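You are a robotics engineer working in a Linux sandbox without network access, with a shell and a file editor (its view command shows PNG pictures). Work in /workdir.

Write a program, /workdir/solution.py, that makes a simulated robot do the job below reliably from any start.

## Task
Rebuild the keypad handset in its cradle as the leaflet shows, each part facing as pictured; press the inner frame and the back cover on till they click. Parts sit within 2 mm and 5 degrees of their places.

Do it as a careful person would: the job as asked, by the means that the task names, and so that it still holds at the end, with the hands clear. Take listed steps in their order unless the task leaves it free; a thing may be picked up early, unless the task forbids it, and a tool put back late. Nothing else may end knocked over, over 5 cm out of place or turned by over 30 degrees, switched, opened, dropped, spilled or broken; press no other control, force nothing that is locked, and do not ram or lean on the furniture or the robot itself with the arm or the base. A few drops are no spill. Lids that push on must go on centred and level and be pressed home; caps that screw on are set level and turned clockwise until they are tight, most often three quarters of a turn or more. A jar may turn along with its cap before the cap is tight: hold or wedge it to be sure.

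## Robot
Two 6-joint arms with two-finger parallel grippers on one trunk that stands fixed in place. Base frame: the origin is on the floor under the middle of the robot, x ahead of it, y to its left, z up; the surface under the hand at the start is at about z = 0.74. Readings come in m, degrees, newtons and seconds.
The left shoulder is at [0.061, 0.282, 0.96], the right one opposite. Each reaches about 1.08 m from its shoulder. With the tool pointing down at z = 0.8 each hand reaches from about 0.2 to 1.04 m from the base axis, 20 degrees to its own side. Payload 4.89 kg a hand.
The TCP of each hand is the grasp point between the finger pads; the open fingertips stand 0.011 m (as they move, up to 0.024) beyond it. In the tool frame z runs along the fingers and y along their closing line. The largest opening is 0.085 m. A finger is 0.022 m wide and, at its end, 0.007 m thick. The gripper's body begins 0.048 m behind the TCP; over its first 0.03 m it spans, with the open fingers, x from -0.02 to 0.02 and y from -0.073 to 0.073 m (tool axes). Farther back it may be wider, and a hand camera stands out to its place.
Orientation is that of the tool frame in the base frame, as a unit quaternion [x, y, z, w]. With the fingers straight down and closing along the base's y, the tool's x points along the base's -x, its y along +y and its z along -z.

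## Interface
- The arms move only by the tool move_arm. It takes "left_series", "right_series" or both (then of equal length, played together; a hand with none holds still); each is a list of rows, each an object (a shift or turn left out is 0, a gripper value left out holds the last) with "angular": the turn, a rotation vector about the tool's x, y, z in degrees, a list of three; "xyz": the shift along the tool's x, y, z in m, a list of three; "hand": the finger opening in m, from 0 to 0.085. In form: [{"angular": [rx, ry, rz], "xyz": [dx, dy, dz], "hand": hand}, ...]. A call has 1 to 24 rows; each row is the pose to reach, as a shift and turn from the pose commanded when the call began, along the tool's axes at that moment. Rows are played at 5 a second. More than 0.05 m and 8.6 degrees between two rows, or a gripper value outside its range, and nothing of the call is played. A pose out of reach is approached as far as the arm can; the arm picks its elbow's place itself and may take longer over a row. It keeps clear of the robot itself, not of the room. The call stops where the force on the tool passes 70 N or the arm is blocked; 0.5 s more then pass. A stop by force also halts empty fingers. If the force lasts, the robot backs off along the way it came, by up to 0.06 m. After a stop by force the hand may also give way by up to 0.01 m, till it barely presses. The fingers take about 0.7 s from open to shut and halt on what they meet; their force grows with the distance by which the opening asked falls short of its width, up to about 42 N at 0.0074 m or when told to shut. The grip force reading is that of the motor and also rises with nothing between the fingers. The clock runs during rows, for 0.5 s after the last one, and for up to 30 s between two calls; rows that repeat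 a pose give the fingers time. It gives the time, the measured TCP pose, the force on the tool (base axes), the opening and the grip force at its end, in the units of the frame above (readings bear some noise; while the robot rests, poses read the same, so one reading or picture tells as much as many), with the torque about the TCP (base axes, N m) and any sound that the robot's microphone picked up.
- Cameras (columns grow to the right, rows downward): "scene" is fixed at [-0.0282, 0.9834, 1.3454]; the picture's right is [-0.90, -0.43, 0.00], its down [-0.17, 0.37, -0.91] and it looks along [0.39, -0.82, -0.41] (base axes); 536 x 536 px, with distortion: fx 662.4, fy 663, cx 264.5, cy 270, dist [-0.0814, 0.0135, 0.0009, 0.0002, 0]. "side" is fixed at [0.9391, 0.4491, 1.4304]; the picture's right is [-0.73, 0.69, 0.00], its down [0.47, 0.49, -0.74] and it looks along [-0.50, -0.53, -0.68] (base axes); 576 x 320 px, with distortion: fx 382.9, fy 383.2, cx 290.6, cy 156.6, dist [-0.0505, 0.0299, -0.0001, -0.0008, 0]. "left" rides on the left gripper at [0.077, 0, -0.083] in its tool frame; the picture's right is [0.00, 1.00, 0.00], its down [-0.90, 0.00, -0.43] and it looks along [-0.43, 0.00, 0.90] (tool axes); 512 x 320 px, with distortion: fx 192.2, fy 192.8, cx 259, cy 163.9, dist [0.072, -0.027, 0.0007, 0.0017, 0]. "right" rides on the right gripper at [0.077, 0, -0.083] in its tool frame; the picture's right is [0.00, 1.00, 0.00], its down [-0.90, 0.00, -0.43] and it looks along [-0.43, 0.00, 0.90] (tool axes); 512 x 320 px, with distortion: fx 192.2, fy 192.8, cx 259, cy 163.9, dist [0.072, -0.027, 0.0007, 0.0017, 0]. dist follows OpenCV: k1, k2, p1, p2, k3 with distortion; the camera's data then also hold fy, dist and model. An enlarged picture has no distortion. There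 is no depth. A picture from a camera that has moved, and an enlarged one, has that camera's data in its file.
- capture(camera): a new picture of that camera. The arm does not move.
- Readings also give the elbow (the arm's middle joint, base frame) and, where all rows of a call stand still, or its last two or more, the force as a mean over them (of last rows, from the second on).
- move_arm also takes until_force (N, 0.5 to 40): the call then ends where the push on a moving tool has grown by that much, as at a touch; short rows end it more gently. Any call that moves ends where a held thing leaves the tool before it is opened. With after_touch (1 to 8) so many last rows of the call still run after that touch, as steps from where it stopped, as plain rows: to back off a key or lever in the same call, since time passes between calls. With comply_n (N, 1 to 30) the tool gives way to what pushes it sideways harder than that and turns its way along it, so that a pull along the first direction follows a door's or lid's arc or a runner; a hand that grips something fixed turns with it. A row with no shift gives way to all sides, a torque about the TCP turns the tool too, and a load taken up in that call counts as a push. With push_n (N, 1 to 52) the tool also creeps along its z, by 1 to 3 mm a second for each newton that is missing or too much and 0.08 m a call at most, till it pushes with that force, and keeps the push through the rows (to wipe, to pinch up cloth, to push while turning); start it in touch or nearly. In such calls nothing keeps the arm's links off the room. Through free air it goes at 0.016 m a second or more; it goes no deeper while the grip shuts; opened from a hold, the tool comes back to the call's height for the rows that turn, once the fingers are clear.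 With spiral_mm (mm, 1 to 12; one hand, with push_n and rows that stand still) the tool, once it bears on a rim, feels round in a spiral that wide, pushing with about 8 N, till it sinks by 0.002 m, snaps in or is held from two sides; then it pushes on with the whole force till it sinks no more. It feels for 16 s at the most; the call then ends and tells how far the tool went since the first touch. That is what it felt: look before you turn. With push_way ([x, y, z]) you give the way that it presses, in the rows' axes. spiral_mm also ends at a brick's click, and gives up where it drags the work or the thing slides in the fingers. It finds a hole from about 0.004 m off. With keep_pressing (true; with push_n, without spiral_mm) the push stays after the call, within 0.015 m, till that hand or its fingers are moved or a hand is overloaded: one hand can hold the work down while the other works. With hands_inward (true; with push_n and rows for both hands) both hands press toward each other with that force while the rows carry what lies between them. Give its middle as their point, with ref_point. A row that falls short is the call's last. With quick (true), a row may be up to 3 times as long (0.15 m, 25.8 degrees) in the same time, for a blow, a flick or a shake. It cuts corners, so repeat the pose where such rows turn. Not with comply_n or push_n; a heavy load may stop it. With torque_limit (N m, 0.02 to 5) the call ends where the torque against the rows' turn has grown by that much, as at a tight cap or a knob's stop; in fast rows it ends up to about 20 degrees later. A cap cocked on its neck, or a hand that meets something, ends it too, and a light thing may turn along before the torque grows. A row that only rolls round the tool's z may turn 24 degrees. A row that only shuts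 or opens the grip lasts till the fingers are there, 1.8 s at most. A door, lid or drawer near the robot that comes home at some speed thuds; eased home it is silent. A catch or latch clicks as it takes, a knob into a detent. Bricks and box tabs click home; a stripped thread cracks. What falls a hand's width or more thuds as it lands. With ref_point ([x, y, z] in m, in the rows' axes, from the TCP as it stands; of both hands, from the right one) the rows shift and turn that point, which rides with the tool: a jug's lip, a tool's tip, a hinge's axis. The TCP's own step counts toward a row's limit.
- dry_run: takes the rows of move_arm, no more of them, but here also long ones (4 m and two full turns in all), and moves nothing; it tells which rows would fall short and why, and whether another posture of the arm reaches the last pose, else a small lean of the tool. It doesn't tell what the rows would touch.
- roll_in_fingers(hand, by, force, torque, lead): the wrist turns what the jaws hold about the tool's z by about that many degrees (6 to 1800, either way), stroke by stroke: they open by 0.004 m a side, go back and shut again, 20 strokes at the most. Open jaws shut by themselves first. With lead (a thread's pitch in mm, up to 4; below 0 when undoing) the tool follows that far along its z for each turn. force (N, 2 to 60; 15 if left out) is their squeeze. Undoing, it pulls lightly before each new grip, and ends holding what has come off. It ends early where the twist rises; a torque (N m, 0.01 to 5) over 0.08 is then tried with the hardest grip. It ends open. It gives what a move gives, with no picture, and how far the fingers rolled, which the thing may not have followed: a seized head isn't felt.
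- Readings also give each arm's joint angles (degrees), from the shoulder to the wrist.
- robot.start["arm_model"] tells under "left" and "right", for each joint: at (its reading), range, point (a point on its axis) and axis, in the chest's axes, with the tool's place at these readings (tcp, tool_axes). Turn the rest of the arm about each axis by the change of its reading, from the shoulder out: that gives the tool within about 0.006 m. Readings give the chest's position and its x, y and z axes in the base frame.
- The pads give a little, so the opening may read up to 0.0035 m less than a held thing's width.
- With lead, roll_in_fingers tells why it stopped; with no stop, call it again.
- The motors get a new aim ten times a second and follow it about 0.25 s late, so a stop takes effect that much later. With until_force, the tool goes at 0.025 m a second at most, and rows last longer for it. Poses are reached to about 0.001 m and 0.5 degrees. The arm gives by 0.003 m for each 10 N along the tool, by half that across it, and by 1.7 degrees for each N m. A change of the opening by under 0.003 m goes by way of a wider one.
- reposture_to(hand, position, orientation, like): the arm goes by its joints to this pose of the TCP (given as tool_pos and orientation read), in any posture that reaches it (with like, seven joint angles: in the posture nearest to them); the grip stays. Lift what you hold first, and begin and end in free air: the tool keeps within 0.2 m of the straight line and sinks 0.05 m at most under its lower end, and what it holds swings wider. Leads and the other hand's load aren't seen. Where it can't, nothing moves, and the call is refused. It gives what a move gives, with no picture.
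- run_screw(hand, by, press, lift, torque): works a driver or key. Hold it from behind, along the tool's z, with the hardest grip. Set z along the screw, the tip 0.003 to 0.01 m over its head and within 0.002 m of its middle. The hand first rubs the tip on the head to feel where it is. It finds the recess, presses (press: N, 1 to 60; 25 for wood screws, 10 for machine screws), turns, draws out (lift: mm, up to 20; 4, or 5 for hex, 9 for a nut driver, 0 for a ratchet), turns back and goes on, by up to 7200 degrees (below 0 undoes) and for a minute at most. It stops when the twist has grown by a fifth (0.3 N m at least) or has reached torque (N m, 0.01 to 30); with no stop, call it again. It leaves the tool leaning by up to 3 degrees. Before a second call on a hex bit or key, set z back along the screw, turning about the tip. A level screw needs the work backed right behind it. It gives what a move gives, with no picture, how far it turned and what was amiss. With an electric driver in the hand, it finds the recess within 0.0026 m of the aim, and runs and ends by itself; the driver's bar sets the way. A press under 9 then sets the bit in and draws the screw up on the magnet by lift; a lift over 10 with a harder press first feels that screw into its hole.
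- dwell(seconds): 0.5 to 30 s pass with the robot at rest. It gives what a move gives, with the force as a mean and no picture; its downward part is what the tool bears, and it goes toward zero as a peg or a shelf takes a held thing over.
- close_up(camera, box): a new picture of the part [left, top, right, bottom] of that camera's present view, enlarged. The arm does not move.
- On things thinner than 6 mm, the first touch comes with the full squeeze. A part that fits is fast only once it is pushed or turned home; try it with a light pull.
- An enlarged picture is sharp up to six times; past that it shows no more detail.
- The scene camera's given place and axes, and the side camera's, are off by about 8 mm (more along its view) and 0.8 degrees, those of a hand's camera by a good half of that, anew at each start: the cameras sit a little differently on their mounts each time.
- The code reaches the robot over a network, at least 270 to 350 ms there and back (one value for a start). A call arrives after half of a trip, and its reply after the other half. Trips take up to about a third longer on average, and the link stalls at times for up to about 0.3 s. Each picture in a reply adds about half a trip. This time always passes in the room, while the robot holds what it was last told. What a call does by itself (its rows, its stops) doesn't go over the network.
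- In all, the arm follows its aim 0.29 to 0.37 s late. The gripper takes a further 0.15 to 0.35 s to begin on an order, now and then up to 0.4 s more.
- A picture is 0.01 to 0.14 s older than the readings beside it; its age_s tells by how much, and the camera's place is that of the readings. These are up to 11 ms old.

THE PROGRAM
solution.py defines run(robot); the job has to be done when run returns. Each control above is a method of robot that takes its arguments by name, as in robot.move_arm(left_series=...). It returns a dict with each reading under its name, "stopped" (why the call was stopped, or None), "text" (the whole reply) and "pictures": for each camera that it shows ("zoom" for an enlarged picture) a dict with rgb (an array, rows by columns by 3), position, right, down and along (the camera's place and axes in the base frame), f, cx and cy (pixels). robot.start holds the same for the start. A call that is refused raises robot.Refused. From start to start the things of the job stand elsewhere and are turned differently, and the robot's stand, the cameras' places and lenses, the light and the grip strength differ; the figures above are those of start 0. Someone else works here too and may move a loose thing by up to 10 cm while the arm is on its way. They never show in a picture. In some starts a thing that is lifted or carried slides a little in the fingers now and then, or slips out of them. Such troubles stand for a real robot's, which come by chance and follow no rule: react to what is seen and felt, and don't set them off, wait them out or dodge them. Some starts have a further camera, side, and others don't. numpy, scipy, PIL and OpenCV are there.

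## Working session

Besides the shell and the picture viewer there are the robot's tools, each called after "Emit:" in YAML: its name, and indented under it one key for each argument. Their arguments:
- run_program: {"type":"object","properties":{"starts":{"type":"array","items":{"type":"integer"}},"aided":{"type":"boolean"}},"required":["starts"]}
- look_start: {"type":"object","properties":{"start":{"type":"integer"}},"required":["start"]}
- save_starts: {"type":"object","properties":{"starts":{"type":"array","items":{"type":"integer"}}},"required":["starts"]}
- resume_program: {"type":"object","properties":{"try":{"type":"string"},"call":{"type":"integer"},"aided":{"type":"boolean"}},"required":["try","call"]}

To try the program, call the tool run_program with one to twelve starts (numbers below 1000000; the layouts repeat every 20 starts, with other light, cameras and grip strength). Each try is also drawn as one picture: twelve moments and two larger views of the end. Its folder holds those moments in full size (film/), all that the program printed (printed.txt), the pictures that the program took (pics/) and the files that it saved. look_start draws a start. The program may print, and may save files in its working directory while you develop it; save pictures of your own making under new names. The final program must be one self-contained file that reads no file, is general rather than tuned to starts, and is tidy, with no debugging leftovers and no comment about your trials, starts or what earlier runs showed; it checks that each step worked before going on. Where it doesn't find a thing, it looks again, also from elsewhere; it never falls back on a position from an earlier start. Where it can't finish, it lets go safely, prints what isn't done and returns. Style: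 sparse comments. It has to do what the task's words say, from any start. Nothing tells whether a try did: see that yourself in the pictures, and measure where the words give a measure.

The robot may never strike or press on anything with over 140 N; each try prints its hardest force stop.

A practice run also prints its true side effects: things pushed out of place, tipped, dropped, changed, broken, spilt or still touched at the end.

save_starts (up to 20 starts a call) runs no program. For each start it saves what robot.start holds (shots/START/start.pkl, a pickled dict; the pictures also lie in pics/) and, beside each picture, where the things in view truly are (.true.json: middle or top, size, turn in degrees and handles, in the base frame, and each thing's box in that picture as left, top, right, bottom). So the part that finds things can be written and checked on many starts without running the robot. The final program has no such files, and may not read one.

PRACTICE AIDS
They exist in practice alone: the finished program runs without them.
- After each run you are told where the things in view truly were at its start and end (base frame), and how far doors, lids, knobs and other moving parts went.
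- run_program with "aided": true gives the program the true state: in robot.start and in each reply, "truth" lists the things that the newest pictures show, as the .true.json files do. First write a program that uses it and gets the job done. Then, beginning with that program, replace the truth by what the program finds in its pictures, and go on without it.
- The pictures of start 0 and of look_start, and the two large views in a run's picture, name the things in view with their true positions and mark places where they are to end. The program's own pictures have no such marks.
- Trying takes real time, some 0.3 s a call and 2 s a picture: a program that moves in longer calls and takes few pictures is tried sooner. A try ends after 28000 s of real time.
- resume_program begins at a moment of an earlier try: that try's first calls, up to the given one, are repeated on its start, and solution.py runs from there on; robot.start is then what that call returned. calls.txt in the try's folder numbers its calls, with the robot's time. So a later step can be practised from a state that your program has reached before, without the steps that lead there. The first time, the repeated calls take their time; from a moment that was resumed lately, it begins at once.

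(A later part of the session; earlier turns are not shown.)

```bash
cd /workdir; cut -c1-170 runs/010_start1/log.txt
```

```text
[0 v-1 0s] middle [410.94  45.68 748.  ]
[3 v0 5s] shell 0.76 [414.27  49.02 762.  ] 0.00
[16 v6 30s] calib [-0.5  -1.99 -0.95  0.21 -0.1  -0.05 -2.8  -0.69  0.35  0.04] [412.79  49.66 750.23] 0.12 (760 760 760 760 760 760)
[20 v6 41s] calib [ -0.5    2.91 -11.47   0.18  -0.09  -0.06  -2.79  -0.68  11.95   0.04] [412.79  49.67 761.83] 17.18 763.83 [ 0.82 -1.11  0.58] [0.18 0.31 0.14]
[35 v12 70s] calib [ 5.06 -2.92 -1.39 -0.41  0.78  0.12 -2.08  7.24  0.11  0.23] [412.8   49.92 759.58] 0.05 (760 760 760 760 760 760)
[39 v12 83s] calib [ 5.07 -1.99 -3.43 -0.42  0.78  0.12 -2.08  7.24  2.35  0.23] [412.8   49.92 761.83] 3.32 763.83 [-0.78 -0.05  0.04] [0.07 0.17 0.16]
[43 v13 91s] ---- earpiece ((0.75 [488.59 213.52 754.83] 0) (0.40 [362.59 293.12 754.83] 150) (0.33 [443.79 157.92 754.83] 0))
[45 v14 96s] inspect earpiece 0.92 [488.11 214.83 754.83] [-0.    0.    0.08] 1.00
[48 v15 102s] before earpiece [488.08 214.83 754.99] [0.   0.   0.08] 1.00
[48 v15 102s] before earpiece [488.07 214.85 755.08] [0.   0.   0.08] 1.00
[57 v15 116s] gripped True 1.50 [-0.25 -0.03 -1.56] [ 0.24 -0.08  0.4 ]
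[59 v16 118s] in hand [-0.46  1.5  -0.  ] [ 0.    0.   -0.27] 0.22 free [ 0.19 -2.8  -6.64] [-4.4  -0.46  0.32] 0.31 4.10
[62 v17 123s] in hand [0. 0. 0.] [-0.  0.  0.] 0.00 free [0. 0. 0.] [0. 0. 0.] 0.00 4.10
[65 v17 128s] hover True [-0.17 -0.05  2.95]
[67 v17 132s] down [ 0.43  0.15 -0.85] [ 0.6 -0.5  3.6] 0
[74 v20 141s] inspect earpiece 0.35 [479.36  58.19 763.83] [-0.   -0.   -0.08] 0.29
[74 v20 141s] RESULT earpiece [18.07  8.2   0.  ] [-0.   -0.   -0.14]
[74 v20 141s] ---- display ((0.93 [463.51 143.85 754.83] 0) (0.29 [432.72 142.67 754.83] -177) (0.24 [364.03 140.3  754.83] 120))
[76 v21 145s] inspect display 0.94 [463.11 144.87 754.68] [-0.    0.    0.03] 1.00
[79 v22 150s] before display [463.06 144.96 754.91] [-0.02  0.16  0.14] 1.00
[79 v22 150s] before display [462.99 144.99 755.08] [0.   0.   0.17] 0.99
[88 v22 164s] gripped True 36.00 [ 0.09 -0.11  0.54] [-0.11  0.34 -0.28]
[90 v23 166s] in hand [-0.3   0.13 -0.  ] [-0.    0.   -0.04] 0.83 free [ 0.06 -0.01 -0.11] [-0.32  0.13 -0.03] 0.83 36.00
[93 v24 170s] in hand [-0.02  0.01 -0.  ] [-0.  0.  0.] 0.88 free [-0.03 -0.01  0.01] [-0.2   0.35 -0.02] 0.88 36.00
[95 v24 174s] hover True [ 0.13 -0.1   2.65]
[97 v24 178s] down [0.13 0.   0.25] [-1.3  0.9  2.6] 0
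[104 v27 186s] inspect display 0.83 [432.92  50.07 763.58] [-0.    0.    0.06] 0.91
[104 v27 186s] RESULT display [ 0.51  0.13 -0.25] [-0.  0.  0.]
[104 v27 186s] ---- keypad ((0.89 [363.03 143.1  754.83] 0) (0.36 [468.04 139.56 754.83] -127) (0.16 [410.23 292.96 754.83] -169))
[106 v28 190s] inspect keypad 0.85 [363.24 144.79 754.25] [-0.    0.    0.03] 1.00
[109 v29 195s] before keypad [362.89 144.95 755.5 ] [-0.48  0.59 -0.07] 0.94
[109 v29 195s] before keypad [363.08 144.89 755.08] [0.   0.   0.16] 0.93
[118 v29 209s] gripped True 34.50 [-0.3  -0.   -2.59] [-0.   -0.34 -0.3 ]
[120 v30 212s] in hand [-1.14  0.14  0.  ] [ 0.   -0.    0.13] 0.07 free [-3.85 -0.5   6.14] [-0.43  1.46 -0.4 ] 0.12 34.50
[123 v31 215s] in hand [-0.21 -0.06  0.  ] [ 0.  -0.   0.3] 0.17 free [-3.63 -0.13  4.52] [-2.35  6.19  0.38] 0.19 34.50
[131 v31 228s] hover True [-0.21 -0.1   3.35]
[135 v31 236s] down [-0.01 -0.2  -2.65] [0.7 0.7 2.1] 0
[142 v34 244s] inspect keypad -0.09 [405.91  72.14 766.58] [ 0.   -0.   -0.64] 0.06
[142 v34 244s] RESULT keypad [19.03 22.23  2.75] [ 0.  -0.  -0.7]
[142 v34 244s] ---- main board ((0.87 [412.59 293.25 754.83] 0) (0.57 [365.92 136.59 754.83] 0) (0.55 [472.59 144.92 754.83] 96))
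[144 v35 249s] inspect main board 0.86 [412.73 294.88 755.2 ] [-0.   -0.   -0.02] 0.99
[147 v36 253s] before main board [412.71 294.95 755.03] [-0.36 -0.42 -0.02] 0.99
[147 v36 253s] before main board [412.71 294.96 755.08] [ 0.   -0.   -0.04] 0.97
[156 v36 267s] gripped True 41.10 [-0.68  1.06 -1.97] [-0.11 -0.11 -0.38]
[157 v36 269s]    >> (stopped in row 3 (left hand): the held thing left the tool; the commanded pose is now the measured one)
[158 v37 269s] in hand [-0.98  0.35 -0.  ] [-0.    0.   -0.19] 0.19 free [ 1.76  0.97 -6.82] [-0.31 -0.53  0.18] 0.99 40.40
[162 v38 275s] in hand [ 1.28 -0.96 -0.  ] [-0.   -0.    0.83] 0.16 free [-0.4   0.03  3.7 ] [-0.25  3.64 -0.69] 0.26 40.40
[170 v38 287s] hover True [-1.11  0.04  5.74]
[174 v38 295s] down [ 0.19  0.14 -4.76] [-0.8  0.9  2.9] 0
[181 v41 303s] inspect main board 0.02 [425.17  10.35 767.11] [ -0.    -0.   -10.13] 0.05
[181 v41 303s] RESULT main board [ 12.32 -39.58  -0.02] [ -0.    -0.   -10.18]
[181 v41 303s] ---- vibration motor ((0.91 [338.19 213.52 754.83] 0) (0.73 [378.59 130.32 754.83] 0) (0.13 [424.19 364.72 754.83] 0))
[183 v42 307s] inspect vibration motor 0.96 [337.89 214.99 754.83] [-0.  0. -0.] 1.00
[186 v43 311s] before vibration motor [337.82 214.97 755.42] [-0.  0. -0.] 1.00
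[186 v43 311s] before vibration motor [337.96 214.98 755.08] [0. 0. 0.] 1.00
[188 v43 316s] gripped True 3.90 [-0.34 -0.12 -1.72] [0.   0.   0.11]
[189 v43 317s]    >> (stopped in row 3 (left hand): the held thing left the tool; the commanded pose is now the measured one)
[190 v44 317s] in hand [0. 0. 0.] [0. 0. 0.] 0.00 free [0. 0. 0.] [0. 0. 0.] 0.00 8.30
[194 v45 323s] in hand [ 0. -0. -0.] [-0.  0. -0.] 0.00 free [0. 0. 0.] [0. 0. 0.] 0.00 8.30
[202 v45 335s] hover True [-0.23  0.15  2.75]
[206 v45 343s] down [-0.03  0.15 -9.15] [ 0.  -0.2  1.6] 0
[213 v48 352s] inspect vibration motor 0.00 [475.53  16.8  768.33] [  0.     0.   -19.13] 0.00
[213 v48 352s] RESULT vibration motor [15.2 15.2  0. ] [ 0.  0. -9.]
[213 v48 352s] ---- camera ((0.67 [399.79 281.52 754.83] 0) (0.66 [413.39 213.52 754.83] 0) (0.22 [486.59 217.52 754.83] 15))
[215 v49 357s] inspect camera 0.78 [399.68 283.87 754.83] [-0.    0.    0.28] 0.29
[218 v50 361s] before camera [401.67 284.14 749.96] [-0.    0.    0.49] 0.43
[218 v50 361s] before camera [400.71 283.9  755.08] [0.   0.   0.22] 0.23
[227 v50 376s] gripped True 6.70 [-0.49  0.21 -0.23] [ 0.23  0.23 -0.01]
[229 v51 378s] in hand [-0.49 -0.19  0.  ] [-0.   -0.   -3.17] 0.26 free [-7.28  0.11 13.26] [ 0.64 -4.8   4.1 ] 0.38 6.70
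[232 v52 383s] in hand [ 0.2  -0.04 -0.  ] [0.   0.   0.14] 0.17 free [-5.11  0.01  9.03] [-3.81 -0.8   0.21] 0.28 6.70
[240 v52 395s] hover True [ 0.18 -0.18  3.36]
[244 v52 404s] down [-0.32  0.32 -8.44] [0.1 0.3 2.5] 0
[251 v55 412s] inspect camera 0.11 [464.5   18.41 768.33] [-0.    0.   -3.42] 0.18
[251 v55 412s] RESULT camera [-10.4   14.85  -0.  ] [-0.    0.    6.71]
[255 v56 421s] ---- inner frame ((0.69 [413.02 -45.08 754.83] 0) (0.44 [381.35 -43.41 754.83] 180) (0.34 [446.35 -45.08 754.83] 0))
[257 v57 426s] inspect inner frame 0.67 [412.99 -45.01 755.1 ] [-0.   -0.    0.05] 0.97
[260 v58 430s] before inner frame [413.01 -45.03 755.2 ] [-0.02  0.06  0.06] 0.97
[260 v58 430s] before inner frame [413.07 -45.03 755.08] [-0.    0.    0.06] 0.97
[269 v58 445s] gripped True 46.60 [-0.03  0.37  0.23] [-0.23  0.11 -0.28]
[271 v59 447s] in hand [ 0.25 -0.02 -0.  ] [-0.    0.   -0.09] 0.79 free [ 0.13 -0.02 -0.2 ] [-0.73  0.05 -0.04] 0.82 46.60
[274 v60 451s] in hand [-0. -0.  0.] [-0.   -0.   -0.02] 0.85 free [-0.1   0.    0.15] [-0.02  0.04 -0.02] 0.85 46.60
[282 v60 463s] hover True [0.31 0.24 8.69]
[286 v60 471s] down [ 0.61  0.44 -0.81] [-0.3 -1.   3.1] 0
[293 v63 479s] inspect inner frame 0.33 [423.13   4.87 762.52] [ 0.    0.   -1.22] 0.16
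[293 v63 479s] RESULT inner frame [-1.04 -5.76 -5.81] [0.   0.   8.91]
[307 v63 503s] press 3 [ 0.6 -0.3  2.6] -7.90 0
[308 v63 506s] press 6 [-0.5 -1.   5.3] -8.30 0
[309 v63 508s] press 10 [-1.7 -1.6  8.3] -8.60 0
[310 v63 511s] press 15 [-1.6 -4.4 15.7] -8.70 0
[311 v63 513s] press 20 [-3.3 -3.5 20.1] -9.00 0
[312 v63 516s] press 25 [-3.1 -6.6 25. ] -9.60 0
[313 v63 519s] press 30 [-2.3 -6.5 29.9] -9.90 0
[314 v63 521s] press 40 [-3.6 -8.4 39.2] -10.00 0
[318 v64 526s] inspect inner frame 0.39 [425.44   3.64 762.13] [ 0.   0.  -1.5] 0.22
[318 v64 526s] ---- SIM card ((0.76 [ 427.6  -120.6   754.83] -3) (0.22 [ 323.73 -110.27  754.83] 82) (0.19 [ 323.13 -127.28  754.83] 151))
[320 v65 531s] inspect SIM card 0.83 [ 428.2  -119.7   754.83] [ 0.   -0.    0.05] 1.00
[323 v66 536s] before SIM card [ 428.01 -119.7   755.4 ] [ 0.   -0.   -0.08] 0.99
[323 v66 536s] before SIM card [ 428.14 -119.71  755.08] [ 0.   -0.   -0.03] 0.98
[332 v66 550s] gripped True 11.70 [0.14 0.19 0.17] [0.11 0.34 0.09]
[334 v67 552s] in hand [-0. -0.  0.] [0. 0. 0.] 0.00 free [0. 0. 0.] [0. 0. 0.] 0.00 11.70
[337 v68 556s] in hand [-0.53  0.16 -0.  ] [  0.     0.   -10.71] 0.10 free [ 2.7  -0.24 -4.28] [-1.23  3.17 -7.2 ] 0.12 11.70
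[345 v68 569s] hover True [0.06 0.01 3.65]
[348 v68 575s] down [ 0.36  0.31 -2.35] [-0.8  0.1  3. ] 0
[355 v71 583s] inspect SIM card -0.75 [426.91   2.87 769.33] [-0.    0.   10.96] 0.16
[355 v71 583s] RESULT SIM card [ 8.17 -1.91 -0.  ] [-0.    0.   12.18]
[355 v71 583s] ---- loudspeaker ((0.65 [ 492.36 -120.41  754.83] 0) (0.35 [408.95 -46.66 754.83] 90) (0.34 [ 435.4  -120.41  754.83] 0))
[357 v72 587s] inspect loudspeaker 0.93 [ 493.32 -119.96  754.83] [-0.   -0.    0.05] 1.00
[360 v73 591s] before loudspeaker [ 493.12 -119.86  755.65] [0.   0.   0.18] 0.89
[360 v73 591s] before loudspeaker [ 493.28 -119.92  755.08] [0.   0.   0.02] 0.77
[369 v73 605s]    >> (stopped in row 2 (right hand): the held thing left the tool; the commanded pose is now the measured one)
[369 v73 605s] gripped True 13.30 [-0.4  -0.02 -2.75] [-0.   -0.46  0.13]
[371 v74 607s] in hand [-0.  0.  0.] [0. 0. 0.] 0.00 free [-4.7   0.41  8.18] [-0.34 -1.46 -0.72] 0.09 16.50
[374 v75 612s] in hand [2.1  1.24 0.  ] [-0.   -0.    6.79] 0.11 free [ 2.19 -0.04 -2.27] [ 1.62  3.72 -3.95] 0.12 16.50
[382 v75 624s] hover True [-0.18  0.08  5.65]
[385 v75 630s] down [-0.18 -0.12 -1.05] [-0.5  1.   2.9] 0
[392 v78 638s] inspect loudspeaker 0.10 [363.49  17.87 769.33] [-0.   -0.   12.46] 0.20
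[392 v78 638s] RESULT loudspeaker [-16.91  11.73  -0.  ] [-0.   -0.   13.68]
[392 v78 638s] ---- battery ((0.69 [ 343.49 -120.72  754.83] 0) (-0.02 [ 319.88 -119.41  754.83] 172) (-0.16 [ 367.1  -122.04  754.83] -4))
[394 v79 642s] inspect battery 0.88 [ 343.32 -119.97  755.16] [-0.    0.   -0.07] 1.00
[397 v80 646s] before battery [ 343.15 -119.84  755.84] [0.31 0.69 0.14] 0.86
[397 v80 646s] before battery [ 343.37 -119.8   755.08] [ 0. -0.  0.] 0.79
[406 v80 661s] gripped True 33.90 [-0.23  0.1   0.04] [-0.11  0.11  0.12]
[408 v81 663s] in hand [ 0.15  0.   -0.  ] [-0.    0.   -0.07] 0.93 free [ 0.14 -0.01 -0.05] [-0.15  0.4  -0.03] 0.99 33.90
[411 v82 667s] in hand [ 0. -0. -0.] [-0.  0. -0.] 0.94 free [ 0.14 -0.01 -0.05] [-0.09  0.4  -0.02] 1.00 33.90
[419 v82 679s] hover True [-0.26 -0.75  6.55]
[422 v82 685s] down [-0.46  0.05  3.25] [-0.7 -0.5  3. ] 0
[429 v85 693s] inspect battery 0.54 [419.55  -4.67 762.95] [0.   0.   3.76] 0.35
[429 v85 693s] RESULT battery [ 0.92 -9.61 -7.38] [-0.    0.    4.98]
[429 v85 693s] ---- back cover ((0.61 [ 396.35 -231.75  754.83] 96) (-0.06 [ 391.35 -196.75  754.83] 100) (-0.15 [ 401.35 -266.75  754.83] -84))
[431 v86 698s] inspect back cover 0.41 [ 398.38 -233.19  748.85] [ 0.    0.   97.54] 0.39
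[434 v87 703s] before back cover [ 399.1  -233.63  747.32] [ 0.84  1.76 97.39] 0.68
[434 v87 703s] before back cover [ 399.1  -233.63  747.32] [ 0.84  1.76 97.39] 0.68
[436 v87 708s] gripped True 50.00 [-0.02 -0.01  0.1 ] [-0.15  0.1   0.02]
[438 v88 711s] in hand [ 0.27 -0.19  0.  ] [-0. -0.  0.] 0.53 free [ 0.06 -0.06  0.37] [-1.19 -0.62  0.12] 0.63 50.00
[441 v89 717s] in hand [-0.06  0.1  -0.  ] [-0.    0.    0.17] 0.60 free [-0.01  0.01  0.13] [-0.19  0.24 -0.09] 0.64 50.00
[449 v89 729s] hover True [-0.1  -0.29 13.87]
[453 v89 737s] down [-0.5   0.21  1.47] [-0.1 -0.6  2.5] 0
[460 v92 744s] inspect back cover 0.54 [422.18   3.92 763.93] [-0.    0.   -1.08] 0.50
[460 v92 744s] RESULT back cover [-0.94 -0.97  0.1 ] [-0.    0.    0.14]
[465 v92 756s] press 3 [-0.7  0.   3. ] 1.10 0
[466 v92 758s] press 6 [-0.9 -0.7  5.3] 1.00 0
[467 v92 761s] press 10 [-1.4 -2.9  9.9] 0.80 0
[468 v92 764s] press 15 [-3.  -2.9 15.1] 0.70 0
[469 v92 766s] press 20 [-4.  -4.8 20.7] 0.50 0
[470 v92 769s] press 25 [-5.  -5.3 24.3] 0.40 0
[471 v92 772s] press 30 [-3.5 -8.4 30. ] 0.20 0
[472 v92 774s] press 40 [-3.7 -7.9 38.7] 0.10 0
[476 v93 779s] inspect back cover 0.50 [422.89   3.71 764.01] [ 0.   -0.   -0.39] 0.47
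```

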